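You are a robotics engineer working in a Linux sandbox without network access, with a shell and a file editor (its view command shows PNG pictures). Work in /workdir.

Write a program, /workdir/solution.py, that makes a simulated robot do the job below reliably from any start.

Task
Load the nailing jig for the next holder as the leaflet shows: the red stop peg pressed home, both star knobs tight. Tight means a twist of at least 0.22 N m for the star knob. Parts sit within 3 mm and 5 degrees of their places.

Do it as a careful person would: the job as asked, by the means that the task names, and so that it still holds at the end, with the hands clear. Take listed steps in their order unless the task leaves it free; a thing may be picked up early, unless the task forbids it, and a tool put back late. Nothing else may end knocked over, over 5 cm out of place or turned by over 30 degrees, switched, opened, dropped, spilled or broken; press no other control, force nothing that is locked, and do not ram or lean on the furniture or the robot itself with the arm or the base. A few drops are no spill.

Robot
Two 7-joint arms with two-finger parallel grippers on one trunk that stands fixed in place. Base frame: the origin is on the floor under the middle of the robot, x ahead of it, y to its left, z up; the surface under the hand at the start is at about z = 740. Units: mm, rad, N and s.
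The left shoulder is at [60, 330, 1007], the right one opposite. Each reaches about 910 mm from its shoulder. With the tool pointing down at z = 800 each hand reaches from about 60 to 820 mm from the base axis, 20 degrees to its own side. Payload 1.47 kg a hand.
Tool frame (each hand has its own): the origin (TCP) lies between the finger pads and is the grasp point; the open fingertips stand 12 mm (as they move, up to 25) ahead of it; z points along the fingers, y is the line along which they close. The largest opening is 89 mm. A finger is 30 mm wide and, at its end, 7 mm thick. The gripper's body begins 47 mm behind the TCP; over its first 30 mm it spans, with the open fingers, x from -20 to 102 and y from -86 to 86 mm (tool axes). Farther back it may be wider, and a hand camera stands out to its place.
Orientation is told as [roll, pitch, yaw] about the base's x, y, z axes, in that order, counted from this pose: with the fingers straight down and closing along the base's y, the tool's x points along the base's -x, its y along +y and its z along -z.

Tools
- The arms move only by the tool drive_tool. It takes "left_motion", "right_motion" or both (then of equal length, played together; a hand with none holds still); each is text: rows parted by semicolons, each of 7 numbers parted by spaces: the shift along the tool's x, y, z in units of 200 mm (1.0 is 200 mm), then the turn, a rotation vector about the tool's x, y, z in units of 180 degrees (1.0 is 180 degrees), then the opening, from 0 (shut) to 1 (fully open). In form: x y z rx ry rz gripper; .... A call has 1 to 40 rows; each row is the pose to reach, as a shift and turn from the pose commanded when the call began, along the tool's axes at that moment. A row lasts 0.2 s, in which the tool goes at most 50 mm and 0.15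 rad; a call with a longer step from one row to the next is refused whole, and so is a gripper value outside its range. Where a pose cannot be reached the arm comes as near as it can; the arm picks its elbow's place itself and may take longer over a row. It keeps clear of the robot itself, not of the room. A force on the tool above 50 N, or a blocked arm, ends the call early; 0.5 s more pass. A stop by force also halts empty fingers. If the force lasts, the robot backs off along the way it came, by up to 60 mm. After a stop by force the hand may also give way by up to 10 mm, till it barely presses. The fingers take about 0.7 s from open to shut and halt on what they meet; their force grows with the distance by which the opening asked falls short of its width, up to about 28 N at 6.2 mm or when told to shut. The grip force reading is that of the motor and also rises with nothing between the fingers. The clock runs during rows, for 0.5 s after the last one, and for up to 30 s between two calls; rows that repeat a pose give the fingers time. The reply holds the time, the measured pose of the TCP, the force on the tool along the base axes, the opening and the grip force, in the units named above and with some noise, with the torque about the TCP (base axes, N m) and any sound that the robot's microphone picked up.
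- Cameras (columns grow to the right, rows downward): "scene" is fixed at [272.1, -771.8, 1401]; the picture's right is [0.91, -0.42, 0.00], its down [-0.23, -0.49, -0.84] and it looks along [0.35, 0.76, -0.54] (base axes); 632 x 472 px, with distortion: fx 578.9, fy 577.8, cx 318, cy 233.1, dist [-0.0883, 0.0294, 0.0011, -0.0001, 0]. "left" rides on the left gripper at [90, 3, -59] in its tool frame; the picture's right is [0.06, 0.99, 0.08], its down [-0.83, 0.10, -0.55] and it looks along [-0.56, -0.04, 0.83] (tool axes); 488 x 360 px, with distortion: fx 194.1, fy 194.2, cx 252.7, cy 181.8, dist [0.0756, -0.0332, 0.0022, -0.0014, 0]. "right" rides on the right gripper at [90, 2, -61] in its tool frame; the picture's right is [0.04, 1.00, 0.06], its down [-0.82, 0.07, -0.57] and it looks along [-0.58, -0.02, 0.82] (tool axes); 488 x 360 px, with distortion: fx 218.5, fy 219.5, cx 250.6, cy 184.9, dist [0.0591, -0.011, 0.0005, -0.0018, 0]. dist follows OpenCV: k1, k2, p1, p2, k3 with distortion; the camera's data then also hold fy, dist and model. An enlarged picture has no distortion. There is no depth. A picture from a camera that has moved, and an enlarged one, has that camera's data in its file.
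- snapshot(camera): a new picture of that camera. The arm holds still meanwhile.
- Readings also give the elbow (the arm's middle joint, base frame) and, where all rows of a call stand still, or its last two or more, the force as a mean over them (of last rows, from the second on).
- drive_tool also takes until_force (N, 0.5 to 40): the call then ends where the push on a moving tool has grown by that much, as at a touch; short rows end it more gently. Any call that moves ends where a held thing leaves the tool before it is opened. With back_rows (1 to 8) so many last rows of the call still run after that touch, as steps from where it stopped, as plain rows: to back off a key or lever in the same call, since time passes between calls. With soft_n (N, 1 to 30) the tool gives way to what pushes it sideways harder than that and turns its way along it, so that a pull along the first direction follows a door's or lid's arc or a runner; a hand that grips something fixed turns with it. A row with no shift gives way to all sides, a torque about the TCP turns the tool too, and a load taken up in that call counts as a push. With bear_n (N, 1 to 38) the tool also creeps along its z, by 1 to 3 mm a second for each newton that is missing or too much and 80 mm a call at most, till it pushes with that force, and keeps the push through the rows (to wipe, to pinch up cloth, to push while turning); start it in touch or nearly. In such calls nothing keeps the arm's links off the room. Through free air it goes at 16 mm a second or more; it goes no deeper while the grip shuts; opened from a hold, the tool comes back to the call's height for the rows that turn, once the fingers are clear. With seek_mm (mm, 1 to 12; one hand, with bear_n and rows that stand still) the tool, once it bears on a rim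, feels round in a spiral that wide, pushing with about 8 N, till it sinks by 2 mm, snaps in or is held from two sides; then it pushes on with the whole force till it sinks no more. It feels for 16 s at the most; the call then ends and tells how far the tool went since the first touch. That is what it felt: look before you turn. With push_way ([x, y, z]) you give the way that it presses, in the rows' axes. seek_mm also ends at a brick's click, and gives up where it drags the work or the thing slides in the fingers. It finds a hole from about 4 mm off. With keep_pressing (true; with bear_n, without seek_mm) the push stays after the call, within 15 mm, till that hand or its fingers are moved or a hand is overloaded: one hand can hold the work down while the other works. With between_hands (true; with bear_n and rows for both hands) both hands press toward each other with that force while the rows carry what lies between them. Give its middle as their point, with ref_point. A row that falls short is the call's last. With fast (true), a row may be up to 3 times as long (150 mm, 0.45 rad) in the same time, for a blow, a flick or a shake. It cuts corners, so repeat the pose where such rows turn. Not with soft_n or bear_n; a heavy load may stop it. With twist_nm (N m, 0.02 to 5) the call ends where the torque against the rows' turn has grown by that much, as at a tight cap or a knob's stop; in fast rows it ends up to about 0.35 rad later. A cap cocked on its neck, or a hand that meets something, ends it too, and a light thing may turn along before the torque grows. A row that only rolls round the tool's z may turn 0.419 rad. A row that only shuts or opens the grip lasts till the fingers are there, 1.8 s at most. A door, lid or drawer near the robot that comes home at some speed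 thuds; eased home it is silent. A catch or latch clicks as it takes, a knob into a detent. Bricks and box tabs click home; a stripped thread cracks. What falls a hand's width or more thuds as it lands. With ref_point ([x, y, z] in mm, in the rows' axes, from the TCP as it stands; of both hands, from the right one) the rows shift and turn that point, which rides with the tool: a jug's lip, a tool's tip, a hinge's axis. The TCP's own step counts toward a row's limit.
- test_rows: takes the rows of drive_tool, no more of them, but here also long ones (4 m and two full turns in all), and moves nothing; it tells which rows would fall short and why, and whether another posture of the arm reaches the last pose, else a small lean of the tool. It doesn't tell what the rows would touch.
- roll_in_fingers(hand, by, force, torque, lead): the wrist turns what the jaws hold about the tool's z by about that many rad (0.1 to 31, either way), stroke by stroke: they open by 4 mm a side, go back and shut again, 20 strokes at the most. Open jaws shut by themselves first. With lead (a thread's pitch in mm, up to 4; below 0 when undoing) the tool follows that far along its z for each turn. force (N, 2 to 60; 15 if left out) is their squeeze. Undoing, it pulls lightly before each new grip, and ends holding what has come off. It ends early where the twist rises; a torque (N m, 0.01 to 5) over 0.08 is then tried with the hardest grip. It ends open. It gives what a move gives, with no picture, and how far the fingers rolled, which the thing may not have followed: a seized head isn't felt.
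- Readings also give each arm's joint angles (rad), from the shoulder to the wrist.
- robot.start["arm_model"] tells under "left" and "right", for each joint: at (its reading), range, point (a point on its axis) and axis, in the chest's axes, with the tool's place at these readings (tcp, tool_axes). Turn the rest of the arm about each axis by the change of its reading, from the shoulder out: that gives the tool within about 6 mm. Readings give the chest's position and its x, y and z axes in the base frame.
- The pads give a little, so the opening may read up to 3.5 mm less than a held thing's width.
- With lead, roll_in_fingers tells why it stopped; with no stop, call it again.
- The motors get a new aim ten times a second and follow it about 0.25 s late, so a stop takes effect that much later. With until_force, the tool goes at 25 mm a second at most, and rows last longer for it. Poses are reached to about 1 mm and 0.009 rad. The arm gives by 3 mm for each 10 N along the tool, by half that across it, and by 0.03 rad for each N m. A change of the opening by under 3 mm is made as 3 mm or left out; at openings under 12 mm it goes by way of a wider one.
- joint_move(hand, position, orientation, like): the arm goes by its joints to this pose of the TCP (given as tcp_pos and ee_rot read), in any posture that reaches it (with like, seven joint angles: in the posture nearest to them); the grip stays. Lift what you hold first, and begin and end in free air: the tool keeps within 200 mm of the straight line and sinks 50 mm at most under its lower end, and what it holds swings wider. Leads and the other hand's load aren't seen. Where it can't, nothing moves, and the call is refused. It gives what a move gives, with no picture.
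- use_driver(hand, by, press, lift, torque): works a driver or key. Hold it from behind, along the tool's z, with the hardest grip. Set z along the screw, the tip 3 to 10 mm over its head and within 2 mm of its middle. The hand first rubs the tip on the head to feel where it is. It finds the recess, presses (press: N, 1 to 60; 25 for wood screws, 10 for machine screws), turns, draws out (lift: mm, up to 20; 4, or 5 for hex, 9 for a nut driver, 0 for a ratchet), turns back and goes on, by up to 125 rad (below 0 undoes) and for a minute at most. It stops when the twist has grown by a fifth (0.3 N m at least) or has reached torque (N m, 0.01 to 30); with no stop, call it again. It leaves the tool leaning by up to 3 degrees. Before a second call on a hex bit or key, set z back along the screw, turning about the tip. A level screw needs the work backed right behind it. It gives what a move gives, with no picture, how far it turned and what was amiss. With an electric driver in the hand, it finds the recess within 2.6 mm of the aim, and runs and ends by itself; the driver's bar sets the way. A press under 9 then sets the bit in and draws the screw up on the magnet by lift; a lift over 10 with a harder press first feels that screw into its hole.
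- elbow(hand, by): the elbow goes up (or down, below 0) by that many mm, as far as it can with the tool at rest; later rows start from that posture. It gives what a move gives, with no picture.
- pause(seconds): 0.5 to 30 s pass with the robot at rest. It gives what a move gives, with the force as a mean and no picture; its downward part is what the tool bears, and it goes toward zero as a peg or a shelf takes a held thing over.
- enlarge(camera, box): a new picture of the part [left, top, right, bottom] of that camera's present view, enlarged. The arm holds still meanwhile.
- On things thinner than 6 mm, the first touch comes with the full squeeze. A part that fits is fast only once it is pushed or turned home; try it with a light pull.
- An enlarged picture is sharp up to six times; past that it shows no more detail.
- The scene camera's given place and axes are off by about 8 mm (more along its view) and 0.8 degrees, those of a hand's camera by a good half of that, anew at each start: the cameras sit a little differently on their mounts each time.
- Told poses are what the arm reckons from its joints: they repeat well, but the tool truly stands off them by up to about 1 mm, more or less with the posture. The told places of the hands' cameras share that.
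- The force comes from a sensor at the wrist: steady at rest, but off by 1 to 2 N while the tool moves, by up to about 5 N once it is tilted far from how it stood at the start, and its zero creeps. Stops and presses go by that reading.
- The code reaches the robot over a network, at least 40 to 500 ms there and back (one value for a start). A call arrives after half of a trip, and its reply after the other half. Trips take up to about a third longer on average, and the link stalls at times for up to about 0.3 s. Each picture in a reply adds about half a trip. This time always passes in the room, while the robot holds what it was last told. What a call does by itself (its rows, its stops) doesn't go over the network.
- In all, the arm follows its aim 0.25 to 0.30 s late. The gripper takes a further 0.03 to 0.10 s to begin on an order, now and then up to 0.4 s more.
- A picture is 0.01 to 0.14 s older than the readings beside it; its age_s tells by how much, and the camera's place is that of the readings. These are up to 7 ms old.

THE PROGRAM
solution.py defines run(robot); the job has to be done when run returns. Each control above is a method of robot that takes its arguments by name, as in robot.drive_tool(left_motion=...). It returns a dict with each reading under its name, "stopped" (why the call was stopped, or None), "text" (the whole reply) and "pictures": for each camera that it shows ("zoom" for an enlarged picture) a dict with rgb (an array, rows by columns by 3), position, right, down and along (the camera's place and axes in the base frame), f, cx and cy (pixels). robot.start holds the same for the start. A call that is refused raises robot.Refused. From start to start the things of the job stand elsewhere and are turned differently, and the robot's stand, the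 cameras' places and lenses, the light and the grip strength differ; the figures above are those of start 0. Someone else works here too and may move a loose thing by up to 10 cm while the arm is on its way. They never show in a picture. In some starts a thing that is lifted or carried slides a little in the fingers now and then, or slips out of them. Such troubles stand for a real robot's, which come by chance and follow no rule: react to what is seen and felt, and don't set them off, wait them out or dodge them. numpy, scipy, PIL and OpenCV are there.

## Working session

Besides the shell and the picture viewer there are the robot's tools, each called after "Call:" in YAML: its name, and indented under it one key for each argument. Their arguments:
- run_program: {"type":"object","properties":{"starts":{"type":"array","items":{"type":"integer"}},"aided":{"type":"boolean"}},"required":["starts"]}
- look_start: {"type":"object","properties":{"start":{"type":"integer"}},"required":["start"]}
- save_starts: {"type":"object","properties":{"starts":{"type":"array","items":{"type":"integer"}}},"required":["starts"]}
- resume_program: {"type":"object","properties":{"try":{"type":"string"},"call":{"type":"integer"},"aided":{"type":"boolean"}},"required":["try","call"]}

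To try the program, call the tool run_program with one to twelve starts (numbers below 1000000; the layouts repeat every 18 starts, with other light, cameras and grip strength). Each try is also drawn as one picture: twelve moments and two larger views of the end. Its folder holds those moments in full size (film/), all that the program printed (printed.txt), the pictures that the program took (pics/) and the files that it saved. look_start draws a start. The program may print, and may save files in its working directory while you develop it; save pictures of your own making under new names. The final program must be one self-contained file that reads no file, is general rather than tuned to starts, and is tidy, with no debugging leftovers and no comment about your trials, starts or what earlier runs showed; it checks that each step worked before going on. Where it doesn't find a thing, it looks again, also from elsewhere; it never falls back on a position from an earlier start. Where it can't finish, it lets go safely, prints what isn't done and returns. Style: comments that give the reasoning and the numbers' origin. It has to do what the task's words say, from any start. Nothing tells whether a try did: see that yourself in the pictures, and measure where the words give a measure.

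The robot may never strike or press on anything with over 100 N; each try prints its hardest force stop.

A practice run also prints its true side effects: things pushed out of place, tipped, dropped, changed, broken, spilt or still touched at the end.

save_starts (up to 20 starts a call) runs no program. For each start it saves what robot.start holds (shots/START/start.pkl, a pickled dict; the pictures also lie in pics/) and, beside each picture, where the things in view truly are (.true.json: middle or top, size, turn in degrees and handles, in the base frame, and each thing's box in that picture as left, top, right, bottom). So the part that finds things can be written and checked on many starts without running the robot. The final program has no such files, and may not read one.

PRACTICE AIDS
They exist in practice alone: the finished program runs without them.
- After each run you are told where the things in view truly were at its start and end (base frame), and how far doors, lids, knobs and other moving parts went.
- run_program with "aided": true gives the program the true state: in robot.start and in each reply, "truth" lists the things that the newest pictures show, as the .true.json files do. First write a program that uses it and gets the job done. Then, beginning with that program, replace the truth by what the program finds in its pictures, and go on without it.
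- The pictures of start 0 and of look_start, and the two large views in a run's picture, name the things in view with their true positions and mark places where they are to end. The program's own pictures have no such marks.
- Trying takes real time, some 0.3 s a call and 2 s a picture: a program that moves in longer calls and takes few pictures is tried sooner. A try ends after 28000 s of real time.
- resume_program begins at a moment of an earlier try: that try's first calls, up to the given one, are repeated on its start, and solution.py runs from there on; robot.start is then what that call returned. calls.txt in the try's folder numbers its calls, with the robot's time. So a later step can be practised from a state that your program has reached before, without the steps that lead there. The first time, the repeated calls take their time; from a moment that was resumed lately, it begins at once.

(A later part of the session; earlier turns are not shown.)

```bash
cd /workdir/dev && cat src/p1_geo.py src/p2_shapes.py
```

```text
from collections import namedtuple
from functools import lru_cache, partial
from itertools import chain, islice, product, takewhile
from operator import itemgetter

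import cv2
import numpy as np
from scipy.spatial import cKDTree
from scipy.spatial.transform import Rotation

# --------------------------------------------------------------------------
# Poses: 4 x 4 matrices, mm and degrees
# --------------------------------------------------------------------------
EX, EY, EZ = np.eye(3)
FIRST = itemgetter(0)                      # options are tuples that begin with their cost or score


def shift(x=0.0, y=0.0, z=0.0):
    T = np.eye(4)
    T[:3, 3] = x, y, z
    return T


def turn(axis, degrees):
    T = np.eye(4)
    T[:3, :3] = cv2.Rodrigues(np.radians(degrees) * np.asarray(axis, float))[0]
    return T


def frame(x, y, z, origin):
    T = np.eye(4)
    T[:3] = np.array([x, y, z, origin]).T
    return T


def inv(T):
    return frame(*T[:3, :3], -T[:3, :3].T @ T[:3, 3])


def apply(T, points):
    return np.asarray(points, float) @ T[:3, :3].T + T[:3, 3]


def scaled(pose, scale):
    return frame(*pose[:3, :3].T, pose[:3, 3] * scale)


def raised(pose, height):
    return shift(0, 0, height) @ pose


def unit(v):
    return v / np.maximum(np.linalg.norm(v, axis=-1, keepdims=True), 1e-12)


def step_of(six):
    """The pose of a shift (mm) and a rotation vector (rad)."""
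    return shift(*six[:3]) @ turn(six[3:6], np.degrees(1.0))


def six_of(T):
    return np.r_[T[:3, 3], Rotation.from_matrix(T[:3, :3]).as_rotvec()]


def spread(mm, degrees):
    """How uncertain a pose is, along and about its own axes."""
    return np.r_[np.ones(3) * mm, np.radians(np.ones(3) * degrees)]


def differ(a, b, mm, degrees):
    return bool(np.any(np.abs(six_of(inv(a) @ b)) > spread(mm, degrees)))


def yaw_of(T):
    return np.degrees(np.arctan2(T[1, 0], T[0, 0]))


def wrap(degrees):
    return (degrees + 180.0) % 360.0 - 180.0


def angle(a, b):
    return np.degrees(np.arccos(np.clip(unit(a) @ unit(b), -1.0, 1.0)))


def levelled(pose, upward=EZ):
    """The pose tipped until its z is plumb; the side that now faces upward comes on top."""
    up = np.copysign(1.0, pose[:3, 2] @ upward) * pose[:3, 2]
    return pose @ turn(unit(np.cross(up, EZ)) @ pose[:3, :3], angle(up, EZ))


# --------------------------------------------------------------------------
# Shapes: the edges that a camera may see, and the faces that may hide them
# --------------------------------------------------------------------------
class Shape:
    def __init__(self):
        self.edges = []       # start, end and the normals of the two faces that meet there
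        self.smooth = []      # the edges of a rounded surface show only as its outline
        self.faces = []       # triangles
        self.rivals = []      # moves after which it looks nearly the same, and misleads a fit
        self.cache = {}

    def loft(self, rings, place=np.eye(4), smooth=(), round_rings=(), caps=True):
        """A solid through rings of equally many points, each anticlockwise seen from the next.

        smooth is True or lists the corners that are rounded off; round_rings does so for rings.
        """
        rings = apply(place, rings)
        count = rings.shape[1]
        after = np.roll(rings, -1, axis=1)
        sides = unit(np.cross(after[1:] - rings[:-1], rings[1:] - after[:-1]))
        ends = unit(np.cross(rings, after).sum(1))
        normals = np.concatenate([[np.tile(-ends[0], (count, 1))], sides,
                                  [np.tile(ends[-1], (count, 1))]])
        for k in range(len(rings)):
            self.edges += list(np.stack([rings[k], after[k], normals[k], normals[k + 1]], 1))
            self.smooth += [k in round_rings] * count
        for k in range(len(rings) - 1):
            self.edges += list(np.stack([rings[k], rings[k + 1], sides[k],
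                                         np.roll(sides[k], 1, axis=0)], 1))
            self.smooth += [smooth is True or i in smooth for i in range(count)]
        # A third of a round thing's facets is enough to tell what it hides.
        rings = rings[:, ::3] if smooth is True else rings
        after = np.roll(rings, -1, axis=1)
        for k in range(len(rings) - 1):
            self.faces += list(np.stack([rings[k], after[k], after[k + 1]], 1))
            self.faces += list(np.stack([rings[k], after[k + 1], rings[k + 1]], 1))
        if caps:
            for a, b in ((after[0], rings[0]), (rings[-1], after[-1])):
                self.faces += list(np.stack([np.tile(a.mean(0), (len(a), 1)), a, b], 1))
        return self

    def prism(self, outline, low, high, place=np.eye(4), **style):
        return self.loft([level(outline, low), level(outline, high)], place, **style)

    def lathe(self, profile, place=np.eye(4), **style):
        """A turned solid from (radius, height) pairs."""
        return self.loft([level(circle(r), z) for r, z in profile], place, smooth=True, **style)

    def mark(self, outline, place):
        """An outline on a flat face: the mouth of a hole, the head of a screw."""
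        ring = apply(place, level(outline, 0.0))
        normal = np.tile(place[:3, 2], (len(ring), 1))
        self.edges += list(np.stack([ring, np.roll(ring, -1, axis=0), normal, normal], 1))
        self.smooth += [False] * len(ring)
        return self

    def samples(self, spacing):
        """Points along the edges, evenly spaced, each with its edge's direction and faces."""
        if spacing not in self.cache:
            edges = np.array(self.edges)
            span = edges[:, 1] - edges[:, 0]
            length = np.linalg.norm(span, axis=1)
            ends = np.cumsum(length)
            at = np.arange(spacing / 2, ends[-1], spacing)
            index = np.searchsorted(ends, at)
            share = 1 - (ends[index] - at) / length[index]
            self.cache[spacing] = dict(
                point=edges[index, 0] + share[:, None] * span[index], along=unit(span[index]),
                normals=edges[index, 2:], smooth=np.array(self.smooth)[index])
        return self.cache[spacing]

    def surface(self, spacing):
        """Points about spacing apart, all over the faces and along the edges."""
        if ("surface", spacing) not in self.cache:
            origin, a, b = self.triangles().transpose(1, 0, 2)
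            a, b = a - origin, b - origin
            areas = np.cumsum(np.linalg.norm(np.cross(a, b), axis=1)) / (2 * spacing ** 2)
            count = np.arange(int(areas[-1]))
            face = np.searchsorted(areas, count + 0.5)
            u, v = np.outer([0.754878, 0.569840], count) % 1     # the R2 sequence spreads evenly
            u, v = np.where(u + v > 1, [1 - u, 1 - v], [u, v])[..., None]
            edges = self.samples(spacing)
            self.cache["surface", spacing] = np.r_[origin[face] + u * a[face] + v * b[face],
                                                   edges["point"][~edges["smooth"]]]
        return self.cache["surface", spacing]

    def corners(self):
        """Those of the box around the shape."""
        ends = np.array(self.edges)[:, 0]
        return np.stack(np.meshgrid(*np.c_[ends.min(0), ends.max(0)]), -1).reshape(-1, 3)

    def triangles(self):
        if "faces" not in self.cache:
            self.cache["faces"] = np.array(self.faces)
        return self.cache["faces"]


def level(outline, z):
    return np.c_[np.asarray(outline, float), np.full(len(outline), z)]


def circle(radius, count=36):
    a = np.arange(count) * 2 * np.pi / count
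    return radius * np.c_[np.cos(a), np.sin(a)]


def oblong(x, y):
    return np.array([(-x, -y), (x, -y), (x, y), (-x, y)], float)


def mirrored(half):
    """The outline whose half at y < 0 is given, in the order of rising x."""
    half = np.asarray(half, float)
    return np.r_[half, half[::-1] * (1, -1)]


# --------------------------------------------------------------------------
# The things. Sizes are measured from enlarged pictures; all things share one scale, which is
# found anew on the jig. Tapered parts have x toward the narrow end, and z up.
# --------------------------------------------------------------------------
UPRIGHT = frame(EX, EZ, -EY, [0, 0, 0])    # stands an outline up in the x-z plane
ACROSS = frame(EY, EZ, EX, [0, 0, 0])      # stands it up in the y-z plane
TAPER = 4.72                               # of the jig, core, face slat and guide, each side
PLATE_THICK = 18.3
STUD_X, STUD_TOP = 72.6, 96.2
PEG_HOLE = (0.0, -62.8)
SLAT_THICK = 7.55
SIDE_TOP = 73.35                           # the side slats' level edge, over the plate
SIDE_TAPER, SIDE_HALF, FACE_HALF = 3.6, 27.99, 41.89
CORE_BODY, CORE_TOP, CORE_HANDLE = 40.3, 59.0, 21.6
GUIDE_THICK, GUIDE_TOP, GUIDE_HANDLE = 6.0, 28.0, 18.0
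KNOB_TOP, HUB_HIGH, HUB_WIDE = 17.1, 6.0, 17.2
PEG_TOP, PEG_HEAD, PEG_TIP = 84.1, 39.4, 13.0     # from its shoulder, which rests on the hole's rim
BLOCK_TOP = 21.8
SLOT_PITCH, SLOT_FLOOR = 45.47, 8.0


def side_frame(side):
    """Along the core's flank, on the far (+1) or the near (-1) side of the jig."""
    return shift(0, side * 33.75, 0) @ turn(EZ, -side * TAPER)


def jig_shape():
    """Origin: the middle of the plate's top; y runs toward the two pins."""
    shape = Shape().prism(oblong(125.87, 85.81), -PLATE_THICK, 0)
    for x, y in oblong(111.05, 70.71):
        shape.mark(circle(3.09), shift(x, y, 0.3))
    shape.mark(circle(6.09), shift(*PEG_HOLE, 0))
    ramp = [(-75.73, 0), (78.23, 0), (78.23, 27.21), (-75.73, 7.82)]
    stop = [(-89.15, 0), (-75.67, 0), (-75.67, 17.94), (-78.02, 23.15), (-89.15, 23.15)]
    fence = np.array([(8.62, 0), (18.56, 0), (18.56, 38.34), (10.82, 38.34), (8.62, 34.2)])
    core_stop = np.array([(61.14, 0), (66.72, 0), (66.72, 9.07), (63.0, 9.07), (61.14, 5.87)])
    for s in (-1, 1):
        shape.prism(ramp, *sorted([0, -s * 8.75]), side_frame(s) @ UPRIGHT)
        shape.prism(stop, *sorted([s * 0.77, -s * 9.41]), side_frame(s) @ UPRIGHT)
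        shape.prism((fence * (s, 1))[::s], -62.9, 62.16, side_frame(s) @ ACROSS)
        shape.prism((core_stop * (s, 1))[::s], -14.17, 14.17, UPRIGHT)
        shape.lathe([(3.85, 0), (3.85, STUD_TOP - 1.9), (3.02, STUD_TOP)], shift(s * STUD_X))
    for along in (-46.58, 44.5):
        shape.lathe([(3.98, 35.3), (3.98, 83.7), (1.5, 89.0)],
                    side_frame(1) @ shift(along, 12.94), round_rings=(0, 1))
    return shape


def tapered(length, width, degrees=TAPER):
    rise = np.tan(np.radians(degrees)) * length
    return mirrored([(-length, -width - rise), (length, -width + rise)])


def add_handle(shape, length, width, low, high, radius):
    """A bar with rounded corners and top edges."""
    def ring(inset, z):
        arc = np.radians([0, 30, 60, 90])
        return level(np.concatenate([
            corner + (radius - inset) * np.c_[np.cos(arc + a), np.sin(arc + a)]
            for corner, a in zip(oblong(length - radius, width - radius),
                                 np.radians([180, 270, 0, 90]))]), z)
    rings = [ring(0, low)] + [ring(radius * i, high - radius * d) for i, d in
                              ((0, 1), (0.134, 0.5), (0.5, 0.134), (0.95, 0))]
    return shape.loft(rings, smooth=range(16), round_rings=(1, 2, 4))


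def core_shape():
    rings = [level(tapered(60.52 - inset, 33.43 - inset), z)
             for inset, z in ((1.9, 0), (0, 3.5), (0, CORE_BODY - 4.1), (2.0, CORE_BODY))]
    return add_handle(Shape().loft(rings), 40.42, CORE_HANDLE / 2, CORE_BODY, CORE_TOP, 2.4)


def guide_shape():
    shape = Shape().prism(tapered(86.75, 41.5), 0, GUIDE_THICK)
    for s in (-1, 1):
        shape.mark(circle(4.62), shift(s * STUD_X, 0, GUIDE_THICK))
        for t in (-1, 1):
            shape.mark(circle(2.93), shift(s * 50.43, t * (37.59 - s * 4.15), GUIDE_THICK + 0.2))
    return add_handle(shape, 24.0, GUIDE_HANDLE / 2, GUIDE_THICK, GUIDE_TOP, 3.0)


def slat_shape(length, width, degrees, ears, notch_x, notch_y):
    """A tapered board with a notch in each end; origin in its middle, z through its thickness."""
    (_, wide), (_, narrow) = tapered(length, width, degrees)[:2]
    outline = mirrored([(notch_x[0], -notch_y[0]), (-length, wide + ears[0]), (-length, wide),
                        (length, narrow), (length, narrow + ears[1]), (notch_x[1], -notch_y[1])])
    shape = Shape().prism(outline, -SLAT_THICK / 2, SLAT_THICK / 2)
    # Seen edge on, only the short edges tell where a slat ends: they count threefold.
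    shape.edges += shape.edges[-len(outline):] * 2
    shape.smooth += [False] * len(outline) * 2
    return shape


def knob_shape():
    """Six lobes, one of them along x."""
    def star(inset, z):
        radius = 17.28 + 1.83 * np.cos(np.arange(72) * np.pi / 6) - inset
        return level(radius[:, None] * circle(1.0, 72), z)
    rings = [star(0.88, HUB_HIGH), star(0, HUB_HIGH + 1.2), star(0, KNOB_TOP - 1.2), star(0.88, KNOB_TOP)]
    shape = Shape().loft(rings, smooth=True, round_rings=(1, 2))
    shape.lathe([(HUB_WIDE / 2, 0), (HUB_WIDE / 2, HUB_HIGH)])
    # Black on black, the hub hardly shows; the hole tells which side is up, and counts threefold.
    for end in (shift(0, 0, KNOB_TOP), turn(EX, 180)) * 3:
        shape.mark(circle(4.28), end)
    # Turned over, it may lie on the same spot, or with its star in the same place.
    sides = [np.eye(4)] + [shift(0, 0, z) @ turn(EX, 180) for z in (KNOB_TOP, KNOB_TOP + HUB_HIGH)]
    shape.rivals = [turn(EZ, yaw) @ side for side in sides for yaw in range(0, 60, 10)][1:]
    return shape


def peg_shape():
    profile = [(9.06, 0), (9.06, 42.7), (PEG_HEAD / 2, 58.75), (PEG_HEAD / 2, 80.9), (17.3, PEG_TOP)]
    return Shape().lathe(profile, round_rings=(2,)).lathe([(6.0, -PEG_TIP), (6.0, 0)])


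def leanings(slat):
    """The poses of a slat as it rocks in its slot, which is 2 mm wider than it and 16 mm deep."""
    foot = (SIDE_HALF if slat.kind == "side" else FACE_HALF) - 8
    return [slat.pose @ shift(0, -foot) @ turn(EX, lean) @ shift(0, foot) for lean in (0, -7, 7)]


def rack_shape():
    shape = Shape().prism(oblong(93.1, 65.69), 0, 23.6)
    for slot in (-1, 0, 1):
        shape.mark(oblong(83.04, 4.73), shift(0, slot * SLOT_PITCH, 23.6))
    return shape


def tip_ahead(opening):
    """How far the fingertips stand ahead of the TCP: each swings on a 55 mm link."""
    return 12.0 + np.sqrt(55.0 ** 2 - (opening / 2 - 8.935) ** 2) - 42.04


@lru_cache(maxsize=200)
def finger_shape(opening):
    """Pad, plate and rib of both fingers, in the tool frame."""
    def blade(width, end, radius):
        arc = np.radians([0, 30, 60, 90])
        corner = np.c_[width - radius * (1 - np.cos(arc)), end - radius * (1 - np.sin(arc))]
        return np.r_[[(-width, -44), (width, -44)], corner, corner[::-1] * (-1, 1)]
    shape = Shape()
    for half_turn in (0, 180):
        place = turn(EZ, half_turn) @ shift(0, -opening / 2, tip_ahead(opening)) @ UPRIGHT
        for outline, inner, outer in ((blade(14.57, -1.09, 2.7), 0, 1.97),
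                                      (blade(15.89, 0, 3.6), 1.97, 6.88),
                                      (blade(7.93, -8.4, 4.75), 6.88, 10.76)):
            shape.prism(outline, inner, outer, place, smooth=range(2, 10))
    return shape


@lru_cache(maxsize=200)
def hand_shape(opening):
    """Roughly the knuckles, the palm, the wrist and the box on its back."""
    root, half = tip_ahead(opening) - 38.0, opening / 2
    shape = Shape()
    for half_turn in (0, 180):
        knuckle = [(half, root), (half + 16, root), (half + 38, root - 24), (62, -80), (0, -80)]
        shape.prism(knuckle[::-1], -18, 18, turn(EZ, half_turn) @ ACROSS)
    shape.prism(oblong(20, 36), -76, -47).prism(oblong(40, 56), -250, -76)
    return shape.prism(oblong(11, 24), -140, -85, shift(-50))


def camera_shape(x, y, z):
    """The hand's camera with its lens at this place, and the bracket that runs to the wrist."""
    outline = [(x + 14, z + 11), (x - 15, z - 6), (40, -150), (40, -190), (x + 38, z - 25)]
    return Shape().prism(outline, -18, 18, shift(0, y, 0) @ UPRIGHT)


SHAPES = {
    "jig": jig_shape(), "core": core_shape(), "guide": guide_shape(), "knob": knob_shape(),
    "peg": peg_shape(), "rack": rack_shape(),
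    "leaflet": Shape().prism(oblong(260, 0.5), 0, 330),
    "block": Shape().prism(oblong(26.25, 26.25), 0, BLOCK_TOP),
    "side": slat_shape(76.69, SIDE_HALF, SIDE_TAPER, (3.5, 3.3), (-65.8, 65.8), (17.59, 10.29)),
    "face": slat_shape(79.65, FACE_HALF, TAPER, (5.5, 5.2), (-66.56, 65.91), (27.0, 16.2)),
}
KINDS = {shape: kind for kind, shape in SHAPES.items()}
```

```bash
cd /workdir/dev && cat src/p3_vision.py
```

```text
# --------------------------------------------------------------------------
# Seeing. Colours change from start to start, so things are known by their edges alone.
# --------------------------------------------------------------------------
class Body:
    """A shape at a pose: in the base frame, or in the tool frame of the arm that carries it."""

    def __init__(self, shape, pose, scale=1.0, arm=None):
        self.shape, self.pose, self.scale, self.arm = shape, pose, scale, arm
        self.play = spread(2.5, 2)         # how far off the pose may be when it is next looked at
        self.kind = KINDS.get(shape)
        self.racked = False
        self.stray = False                 # it has fallen or was left lying askew

    def surface(self, spacing):
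        return apply(self.pose, self.shape.surface(spacing) * self.scale)

    def matrix(self, view):
        """From the shape's own coordinates to those of the view's camera."""
        if self.arm is view.arm:
            T = inv(view.arm.mount @ view.arm.fix) @ self.pose
        else:
            T = inv(view.camera) @ (view.tools[self.arm] @ self.pose if self.arm else self.pose)
        return T @ np.diag([self.scale] * 3 + [1.0])


class Outlook:
    """What a hand's camera has before it, with the hands as they stand now."""

    def __init__(self, arm, arms):
        self.arm, self.told = arm, arm.tool @ arm.mount
        self.tools = {other: other.tool for other in arms}
        self.slack = np.eye(4)             # how far the arm truly stood off its told pose
        self.play = spread(0.5, 0.08)      # and how far it may have
        self.f, self.centre = arm.lens["f"], np.array([arm.lens["cx"], arm.lens["cy"]])
        self.size = np.array(arm.lens["rgb"].shape[1::-1])
        self.fingers = Body(finger_shape(arm.opening), np.eye(4), arm=arm)
        self.screens = [Body(hand_shape(other.opening), np.eye(4), arm=other) for other in arms]
        self.screens += [Body(shape, np.eye(4), arm=other) for other in arms if other is not arm
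                         for shape in (finger_shape(other.opening), other.camera)]

    @property
    def camera(self):
        return self.told @ self.slack @ self.arm.fix

    def project(self, q):
        return self.centre + self.f * q[..., :2] / np.maximum(q[..., 2:], 1.0)

    def visible(self, body, others, spacing):
        """The body's edge points that show: in its own frame, the camera's, and the picture's."""
        samples, T = body.shape.samples(spacing), body.matrix(self)
        q = apply(T, samples["point"])
        at = self.project(q)
        along = samples["along"] @ T[:3, :3].T
        along = along[:, :2] - q[:, :2] / np.maximum(q[:, 2:], 1.0) * along[:, 2:]
        shown = np.flatnonzero(
            faces_us(samples, q @ T[:3, :3]) & (q[:, 2] > 20) & (np.linalg.norm(along, axis=1) > 0.25)
            & np.all((at > 4) & (at < self.size - 5), axis=1))
        cover = dict.fromkeys([body, self.fingers, *others, *self.screens])
        faces = np.concatenate([apply(b.matrix(self), b.shape.triangles()) for b in cover])
        shown = shown[~hidden(q[shown], faces)]
        return samples["point"][shown], q[shown], at[shown], unit(along[shown])


class View(Outlook):
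    """An enlarged picture; those have no distortion."""

    def __init__(self, arm, arms, picture):
        super().__init__(arm, arms)
        self.told = camera_pose(picture)
        self.f, self.centre = picture["f"], np.array([picture["cx"], picture["cy"]])
        self.lens = np.array([[self.f, 0, self.centre[0]], [0, self.f, self.centre[1]], [0, 0, 1]])
        self.stand = (arm, *np.round(arm.aim[:3, 3]))    # views from one stand share its slack
        self.rgb = np.asarray(picture["rgb"])
        self.size = np.array(self.rgb.shape[1::-1])
        # The square root evens out contrast and grain between bright and dark parts.
        self.image = cv2.GaussianBlur(np.sqrt(255.0 * (self.rgb.astype(np.float32) + 4)), (0, 0), 0.8)
        self.grain = float(np.median(np.linalg.norm(self.image[2:] - self.image[:-2], axis=2))) / 2

    def without(self, bodies):
        """The image with these bodies and the hands blanked out."""
        mask = np.zeros(self.image.shape[:2], np.uint8)
        for body in (*bodies, self.fingers, *self.screens):
            faces = apply(body.matrix(self), body.shape.triangles())
            for face in self.project(faces[faces[..., 2].min(1) > 10]):
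                cv2.fillConvexPoly(mask, np.round(face).astype(np.int32), 1)
        return np.where(mask[..., None], np.float32(np.nan), self.image)

    def top_view(self, image, corner, cell, size):
        """The image as it lies on the x-y plane of the corner's frame, in cells of (x, y) mm."""
        warp = self.lens @ (inv(self.camera) @ corner)[:3, [0, 1, 3]] * (*cell, 1)
        return cv2.warpPerspective(image, warp, size, borderValue=[np.nan] * 3,
                                   flags=cv2.INTER_LINEAR | cv2.WARP_INVERSE_MAP)

    def edges_near(self, at, along, reach):
        """Colour steps across each edge point, within reach px: their offsets and strengths 0..1."""
        normal = np.c_[-along[:, 1], along[:, 0]]
        offsets = np.arange(-reach - 2.0, reach + 2.5)
        profile = 0.0
        for aside in (-2, 0, 2):
            grid = ((at + aside * along)[:, None] + offsets[:, None] * normal[:, None]).astype(np.float32)
            profile += cv2.remap(self.image, grid, None, cv2.INTER_CUBIC, borderMode=cv2.BORDER_REPLICATE)
        slope = np.linalg.norm(profile[:, 2:] - profile[:, :-2], axis=2) / 6
        before, peak, after = slope[:, :-2], slope[:, 1:-1], slope[:, 2:]
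        strength = np.clip((peak - 1.2 * self.grain) / (4 * self.grain + 4), 0, 1)
        strength *= (peak > before) & (peak >= after)
        place = offsets[2:-2] + 0.5 * (before - after) / np.minimum(before - 2 * peak + after, -1e-6)
        return normal, place, strength


def faces_us(samples, rays):
    """An edge shows if one of its faces does; on a rounded surface, if just one does."""
    front = np.einsum("nkj,nj->nk", samples["normals"], rays) < 0
    return np.where(samples["smooth"], front[:, 0] != front[:, 1], front.any(1))


def hidden(points, faces):
    """Which points (camera frame) lie more than 0.8 mm behind one of the triangles."""
    normal = np.cross(faces[:, 1] - faces[:, 0], faces[:, 2] - faces[:, 0])
    faces = faces[(normal * faces[:, 0]).sum(1) < -1e-3]
    if not len(faces) or not len(points):
        return np.zeros(len(points), bool)
    solve = np.linalg.inv(faces.transpose(0, 2, 1)).astype(np.float32)
    a, b, c = (points.astype(np.float32) @ solve[:, i].T for i in range(3))
    behind = a + b + c > 1 + 0.8 / np.linalg.norm(points, axis=1, keepdims=True)
    return ((a >= 0) & (b >= 0) & (c >= 0) & behind).any(1)


def gliding(body, normal, mm, degrees):
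    """The spread of a body that may slide on a plane and turn on it: on the table, between pads."""
    across = np.abs(normal @ body.pose[:3, :3]) > 0.7
    return spread(np.where(across, 0.7, mm), np.where(across, degrees, 0.6))


def fit(views, free, others=(), reaches=(3, 2, 1.2, 0.8), calibrate=False, spacing=1.5):
    """Move the free bodies {body: spread} until their edges lie on those of the pictures.

    Others only hide them. Reaches tell, round by round, how many mm away an edge is looked for.
    The first view's told pose counts as true. With calibrate, the first body's scale and the
    cameras' places on the hands are fitted too, helped by the fingers, whose place is known.
    """
    bodies, arms = list(free), list(dict.fromkeys(view.arm for view in views))
    stands = {}
    for view in views:
        stands.setdefault(view.stand, []).append(view)
    stands = list(stands.values())
    # The camera's mount is told to 5 mm (more along its view) and 0.5 degrees.
    prior = np.concatenate([free[body] for body in bodies]
                           + [stand[0].play * (1.0 if k else 1e-4) for k, stand in enumerate(stands)]
                           + [part * (1.0 if calibrate else 1e-5)
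                              for part in [spread([5, 5, 10], 0.5)] * len(arms) + [np.array([0.05])]])
    mounts = 6 * (len(bodies) + len(stands))
    total = np.zeros(len(prior))
    for reach in reaches:
        rows, places, strengths = [], [], []
        for k, stand in enumerate(stands):
            for view in stand:
                for i, body in enumerate(bodies + [view.fingers] * calibrate):
                    own, q, at, along = view.visible(body, [*bodies, *others], spacing)
                    if len(q) < 4:
                        continue
                    mm = np.median(q[:, 2]) / view.f
                    normal, place, strength = view.edges_near(at, along, int(max(3, reach / mm + 1)))
                    # How far an edge moves across itself, in mm, when its point moves.
                    pull = np.c_[normal, -(normal * q[:, :2]).sum(1) / q[:, 2]] * view.f * mm / q[:, 2:]
                    by_camera = -np.c_[pull, np.cross(q, pull)]
                    J = np.zeros((len(q), len(prior)))
                    J[:, mounts + 6 * arms.index(view.arm):][:, :6] = by_camera
                    if body.arm is not view.arm:
                        J[:, 6 * (len(bodies) + k):][:, :6] = by_camera
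                    if i < len(bodies):
                        pull = pull @ body.matrix(view)[:3, :3]
                        J[:, 6 * i:][:, :6] = np.c_[pull / body.scale, np.cross(own, pull)]
                        J[:, -1] = (pull * own).sum(1) * (i == 0)
                    best = np.argsort(-strength * np.exp(-0.5 * (place * mm / reach) ** 2), axis=1)[:, :3]
                    rows.append(J)
                    places.append(np.take_along_axis(place, best, 1) * mm)
                    strengths.append(np.take_along_axis(strength, best, 1))
        if not rows:
            return
        J, places, strengths = (np.concatenate(v) for v in (rows, places, strengths))
        step, every = np.zeros(len(prior)), np.arange(len(J))
        for width in np.geomspace(reach / 2, reach / 5, 6):
            # Each point takes its likeliest edge; far ones count less as the width shrinks.
            misses = places - (J @ step)[:, None]
            weights = strengths / (1 + (misses / width) ** 2) ** 2
            pick = weights.argmax(1)
            weight = weights[every, pick] * spacing / (15 * width ** 2)   # 15 mm of edge err alike
            step += np.linalg.solve((J.T * weight) @ J + np.diag(prior ** -2.0),
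                                    J.T @ (weight * misses[every, pick]) - (total + step) / prior ** 2)
        total += step
        for i, body in enumerate(bodies):
            body.pose = body.pose @ step_of(step[6 * i:])
        for k, stand in enumerate(stands):
            for view in stand:
                view.slack = view.slack @ step_of(step[6 * (len(bodies) + k):])
        if calibrate:
            bodies[0].scale *= 1 + step[-1]
            for k, arm in enumerate(arms):
                arm.fix = arm.fix @ step_of(step[mounts + 6 * k:])


def support(views, body, others=(), crosswise=False):
    """How well the pictures bear a body out, 0..1: the edge strength found on its edges, less
    what is found beside them, as on any grained surface. With crosswise, only edges count that
    run across most of the others. A short piece of edge proves little, so some mm more count as
    not found."""
    spacing = 1.5
    found, count = 0.0, (60 if crosswise else 20) / spacing
    for view in views:
        _, q, at, along = view.visible(body, others, spacing)
        if len(q):
            near = np.maximum(0.35 * view.f / q[:, 2:], 0.8)
            _, place, strength = view.edges_near(at, along, int(4 * near.max() + 1))
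            strength = np.minimum(2 * strength, 1.0)     # a faint edge in the right place counts in full
            on = (strength * (np.abs(place) < near)).max(1)
            beside = (strength * (np.abs(np.abs(place) - 3.5 * near) < near / 2)).max(1)
            counts = ~(crosswise & (np.abs(along @ np.linalg.eigh(along.T @ along)[1][:, 1]) > 0.9))
            found, count = found + counts @ (on - 0.5 * beside), count + counts.sum()
    return found / count


def edge_field(image):
    """Per pixel a complex number: twice the direction of the colour step, its strength 0..1."""
    gx, gy = (np.nan_to_num(cv2.Sobel(image, -1, *d) / 8) for d in ((1, 0), (0, 1)))
    double = ((gx * gx - gy * gy).sum(2) + 2j * (gx * gy).sum(2)).astype(np.complex64)
    size = np.sqrt(np.abs(double))
    return double / (size * (size + 3.0) + 1e-6)


def agreement(field, heading):
    """Strength times cos^8 of the angle to an edge of this heading (rad), less its mean."""
    size = np.abs(field) + 1e-6
    cosine = (field * np.exp(-2j * np.asarray(heading)).astype(np.complex64)).real / size
    return size * ((0.5 - 0.5 * cosine) ** 4 - 0.27)


def grid(ranges, cell):
    """All shifts along x, y, z within +- ranges, about cell mm apart."""
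    axes = [np.linspace(-r, r, 2 * int(round(r / c)) + 1) for r, c in zip(ranges, np.ones(3) * cell)]
    poses = np.tile(np.eye(4), (np.prod([len(a) for a in axes]), 1, 1))
    poses[:, :3, 3] = np.stack(np.meshgrid(*axes), -1).reshape(-1, 3)
    return poses


def scan(views, body, moves, others=(), cell=1.5, count=3):
    """The best few of many poses body.pose @ move, by the edges that they meet."""
    scores = np.zeros(len(moves))
    for view in views:
        own, q, _, along = view.visible(body, others, 2.0)
        if len(q) < 4:
            continue
        thin = slice(None, None, len(q) // 150 + 1)
        shrink = min(1.0, np.median(q[:, 2]) / view.f / (0.7 * cell))
        field = edge_field(cv2.resize(view.image, None, fx=shrink, fy=shrink, interpolation=cv2.INTER_AREA))
        T = body.matrix(view) @ np.diag([1 / body.scale] * 3 + [1.0]) @ moves
        q = (own[thin] * body.scale) @ T[:, :3, :3].transpose(0, 2, 1) + T[:, None, :3, 3]
        at = np.floor((view.project(q) + 0.5) * shrink).astype(int)
        inside = np.all((at >= 0) & (at < field.shape[::-1]), axis=2)
        met = field[at[..., 1] * inside, at[..., 0] * inside] * inside
        scores += agreement(met, np.arctan2(along[thin, 1], along[thin, 0])).sum(1) * thin.step
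    corners = body.shape.corners() @ moves[:, :3, :3].transpose(0, 2, 1) + moves[:, None, :3, 3]
    found = []
    for _ in range(count):
        best = scores.argmax()
        found.append(body.pose @ moves[best])
        scores[np.abs(corners - corners[best]).max((1, 2)) < 1.7 * cell] = -np.inf
    return found


def choose(views, body, poses, uncertain, others=(), reaches=(3, 2, 1.2, 0.8)):
    """Fit the body from each of these poses and keep the one borne out best; gives its support.
    The first is the likeliest: another has to be clearly better."""
    results = []
    for pose, move in product(poses, [np.eye(4)] + body.shape.rivals):
        body.pose = pose @ scaled(move, body.scale)
        for view in views:
            view.slack = np.eye(4)
        fit(views, {body: uncertain}, others, reaches)
        results.append((support(views, body, others), body.pose, [view.slack for view in views]))
    best, body.pose, slacks = max(results, key=lambda result: result[0] + 0.03 * (result is results[0]))
    for view, slack in zip(views, slacks):
        view.slack = slack
    return best


def search(view, body, yaws, low, high, count, known=()):
    """The best count places for a body that lies as it does, anywhere between two corners (x, y).

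    The edges that it shows from above are slid over top views of the picture, one top view for
    each height, and score where they meet edges of the same direction.
    """
    cell, bins = 2.0, 12
    rest = body.pose @ np.diag([body.scale] * 3 + [1.0])
    rest[:2, 3] = 0.0
    samples = body.shape.samples(2.0)
    points, along = apply(rest, samples["point"]), unit(samples["along"] @ rest[:3, :3].T)
    eye = np.array([0.0, 0.0, rest[2, 3] + 400.0])
    shown = np.flatnonzero(faces_us(samples, (points - eye) @ rest[:3, :3]) & (np.abs(along[:, 2]) < 0.3))
    shown = shown[~hidden(points[shown] - eye, apply(rest, body.shape.triangles()) - eye)]
    shown = shown[::len(shown) // 200 + 1]
    points, along = points[shown], along[shown]
    rim = int(np.linalg.norm(points[:, :2], axis=1).max() / cell) + 2
    nx, ny = ((np.asarray(high) - low) / cell).astype(int) + 1
    spots = np.array([points[:, :2] @ turn(EZ, yaw)[:2, :2].T for yaw in yaws]) / cell
    spots = np.round(spots).astype(int) + rim
    headings = np.degrees(np.arctan2(along[:, 1], along[:, 0])) + np.asarray(yaws)[:, None]
    headings = np.round(headings * bins / 180).astype(int) % bins
    heights = np.round(points[:, 2] / 3)
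    image = view.without(known)
    # Short edges count as much as long ones, or any long straight line would score well.
    lengthwise = np.abs(along[:, 0]) > np.abs(along[:, 1])
    weights = np.where(lengthwise, 0.5 / max(lengthwise.sum(), 1), 0.5 / max((~lengthwise).sum(), 1))
    scores = np.zeros((len(yaws), ny, nx), np.float32)
    for height in np.unique(heights):
        layer = np.flatnonzero(heights == height)
        corner = shift(*np.asarray(low) - rim * cell, points[layer, 2].mean())
        field = edge_field(view.top_view(image, corner, (cell, cell), (nx + 2 * rim, ny + 2 * rim)))
        answers = [agreement(field, np.pi * k / bins) for k in range(bins)]
        for score, spot, heading in zip(scores, spots[:, layer], headings[:, layer]):
            for (x, y), k, weight in zip(spot, heading, weights[layer]):
                cv2.scaleAdd(answers[k][y:y + ny, x:x + nx], weight, score, score)
    found = []
    for _ in range(count):
        k, y, x = np.unravel_index(scores.argmax(), scores.shape)
        pose = turn(EZ, yaws[k]) @ body.pose
        pose[:2, 3] = np.asarray(low) + cell * np.array([x, y])
        found.append((scores[k, y, x], pose))
        alike = np.abs(wrap(np.asarray(yaws) - yaws[k])) < 40
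        scores[alike, max(y - 5, 0):y + 6, max(x - 5, 0):x + 6] = -np.inf
    return found


def relief(views, heights):
    """Points in space on the first view's edges. The other views, taken from beside it, are laid
    over it by way of one level plane after another: at a point's own height they all agree."""
    def window(image):
        return cv2.GaussianBlur(cv2.transform(image * image, np.ones((1, 3))), (9, 9), 1.8)[rows, columns]
    first, eye = views[0], views[0].camera[:3, 3]
    rays = first.camera[:3, :3] @ np.linalg.inv(first.lens)
    rows, columns = np.nonzero(cv2.Canny(cv2.convertScaleAbs(first.image), 8 * first.grain + 4,
                                         12 * first.grain + 10, L2gradient=True))
    own, *details = [view.without([]) - cv2.GaussianBlur(view.image, (0, 0), 3) for view in views]
    misfit = np.zeros((len(heights), len(rows)))
    for (layer, height), (view, detail) in product(zip(misfit, heights), zip(views[1:], details)):
        plane = np.outer(eye - view.camera[:3, 3], EZ) + (height - eye[2]) * np.eye(3)
        laid = cv2.warpPerspective(detail, view.lens @ view.camera[:3, :3].T @ plane @ rays, own.shape[1::-1],
                                   flags=cv2.INTER_LINEAR | cv2.WARP_INVERSE_MAP, borderValue=[np.nan] * 3)
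        # 0 for equal patches, 1 for unrelated ones; capped, as one view may have the point hidden.
        layer += np.fmin(window(own - laid) / (window(own) + window(laid)), 0.5) / len(details)
    least, height = misfit.min(0), heights[misfit.argmin(0)]
    rival = np.where(np.abs(heights[:, None] - height) > 8, misfit, 1.0).min(0)
    rays = np.c_[columns, rows, np.ones(len(rows))] @ rays.T
    points = eye + rays * ((height - eye[2]) / rays[:, 2])[:, None]
    return points[(least < 0.2) & (rival > least + 0.08)]


def clumps(points, radius, count):
    """The fullest few balls of this radius; points with hardly a neighbour are noise."""
    def crowd(radius):
        return cKDTree(points).query_ball_point(points, radius, return_length=True)
    points = points[crowd(5) > 5]
    for _ in range(count):
        if len(points) < 25:
            return
        inside = np.linalg.norm(points - points[crowd(0.7 * radius).argmax()], axis=1) < 1.6 * radius
        if inside.sum() >= 25:
            yield points[inside]
        points = points[~inside]


def matches(points, body, floor, count):
    """The best few poses above the floor that lay the body's surface through these points: from
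    many turns of it, each point is drawn again and again to the nearest spot of the surface."""
    surface = body.shape.surface(1.5) * body.scale
    tree, points = cKDTree(surface), points[::len(points) // 120 + 1]
    turns = Rotation.random(200, 0).as_matrix()
    origins = points.mean(0) - turns @ surface.mean(0)
    # The points were seen from above: they tell where its top is, not its middle.
    origins[:, 2] = np.percentile(points[:, 2], 97) - (turns[:, 2] @ surface[::11].T).max(1)
    for width in np.geomspace(15, 1.5, 50):
        distances, nearest = tree.query((points - origins[:, None]) @ turns, eps=0.2)
        weights = 1 / (1 + (distances / width) ** 2) ** 2
        shares = (weights / weights.sum(1, keepdims=True))[..., None]
        seen, own = (shares * points).sum(1), (shares * surface[nearest]).sum(1)
        U, _, V = np.linalg.svd((shares * (points - seen[:, None])).transpose(0, 2, 1) @ surface[nearest])
        U[..., 2] *= np.linalg.det(U @ V)[:, None]
        turns = U @ V
        origins = seen - np.einsum("nij,nj->ni", turns, own)
    found = []
    for k in np.argsort(-weights.sum(1)):
        pose = frame(*turns[k].T, origins[k])
        spots = apply(pose, surface[::23])
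        if (len(found) < count and spots[:, 2].min() > floor - 5
                and all(tree.query(apply(inv(other), spots))[0].max() > 4 for other in found)):
            found.append(pose)
    return found
```

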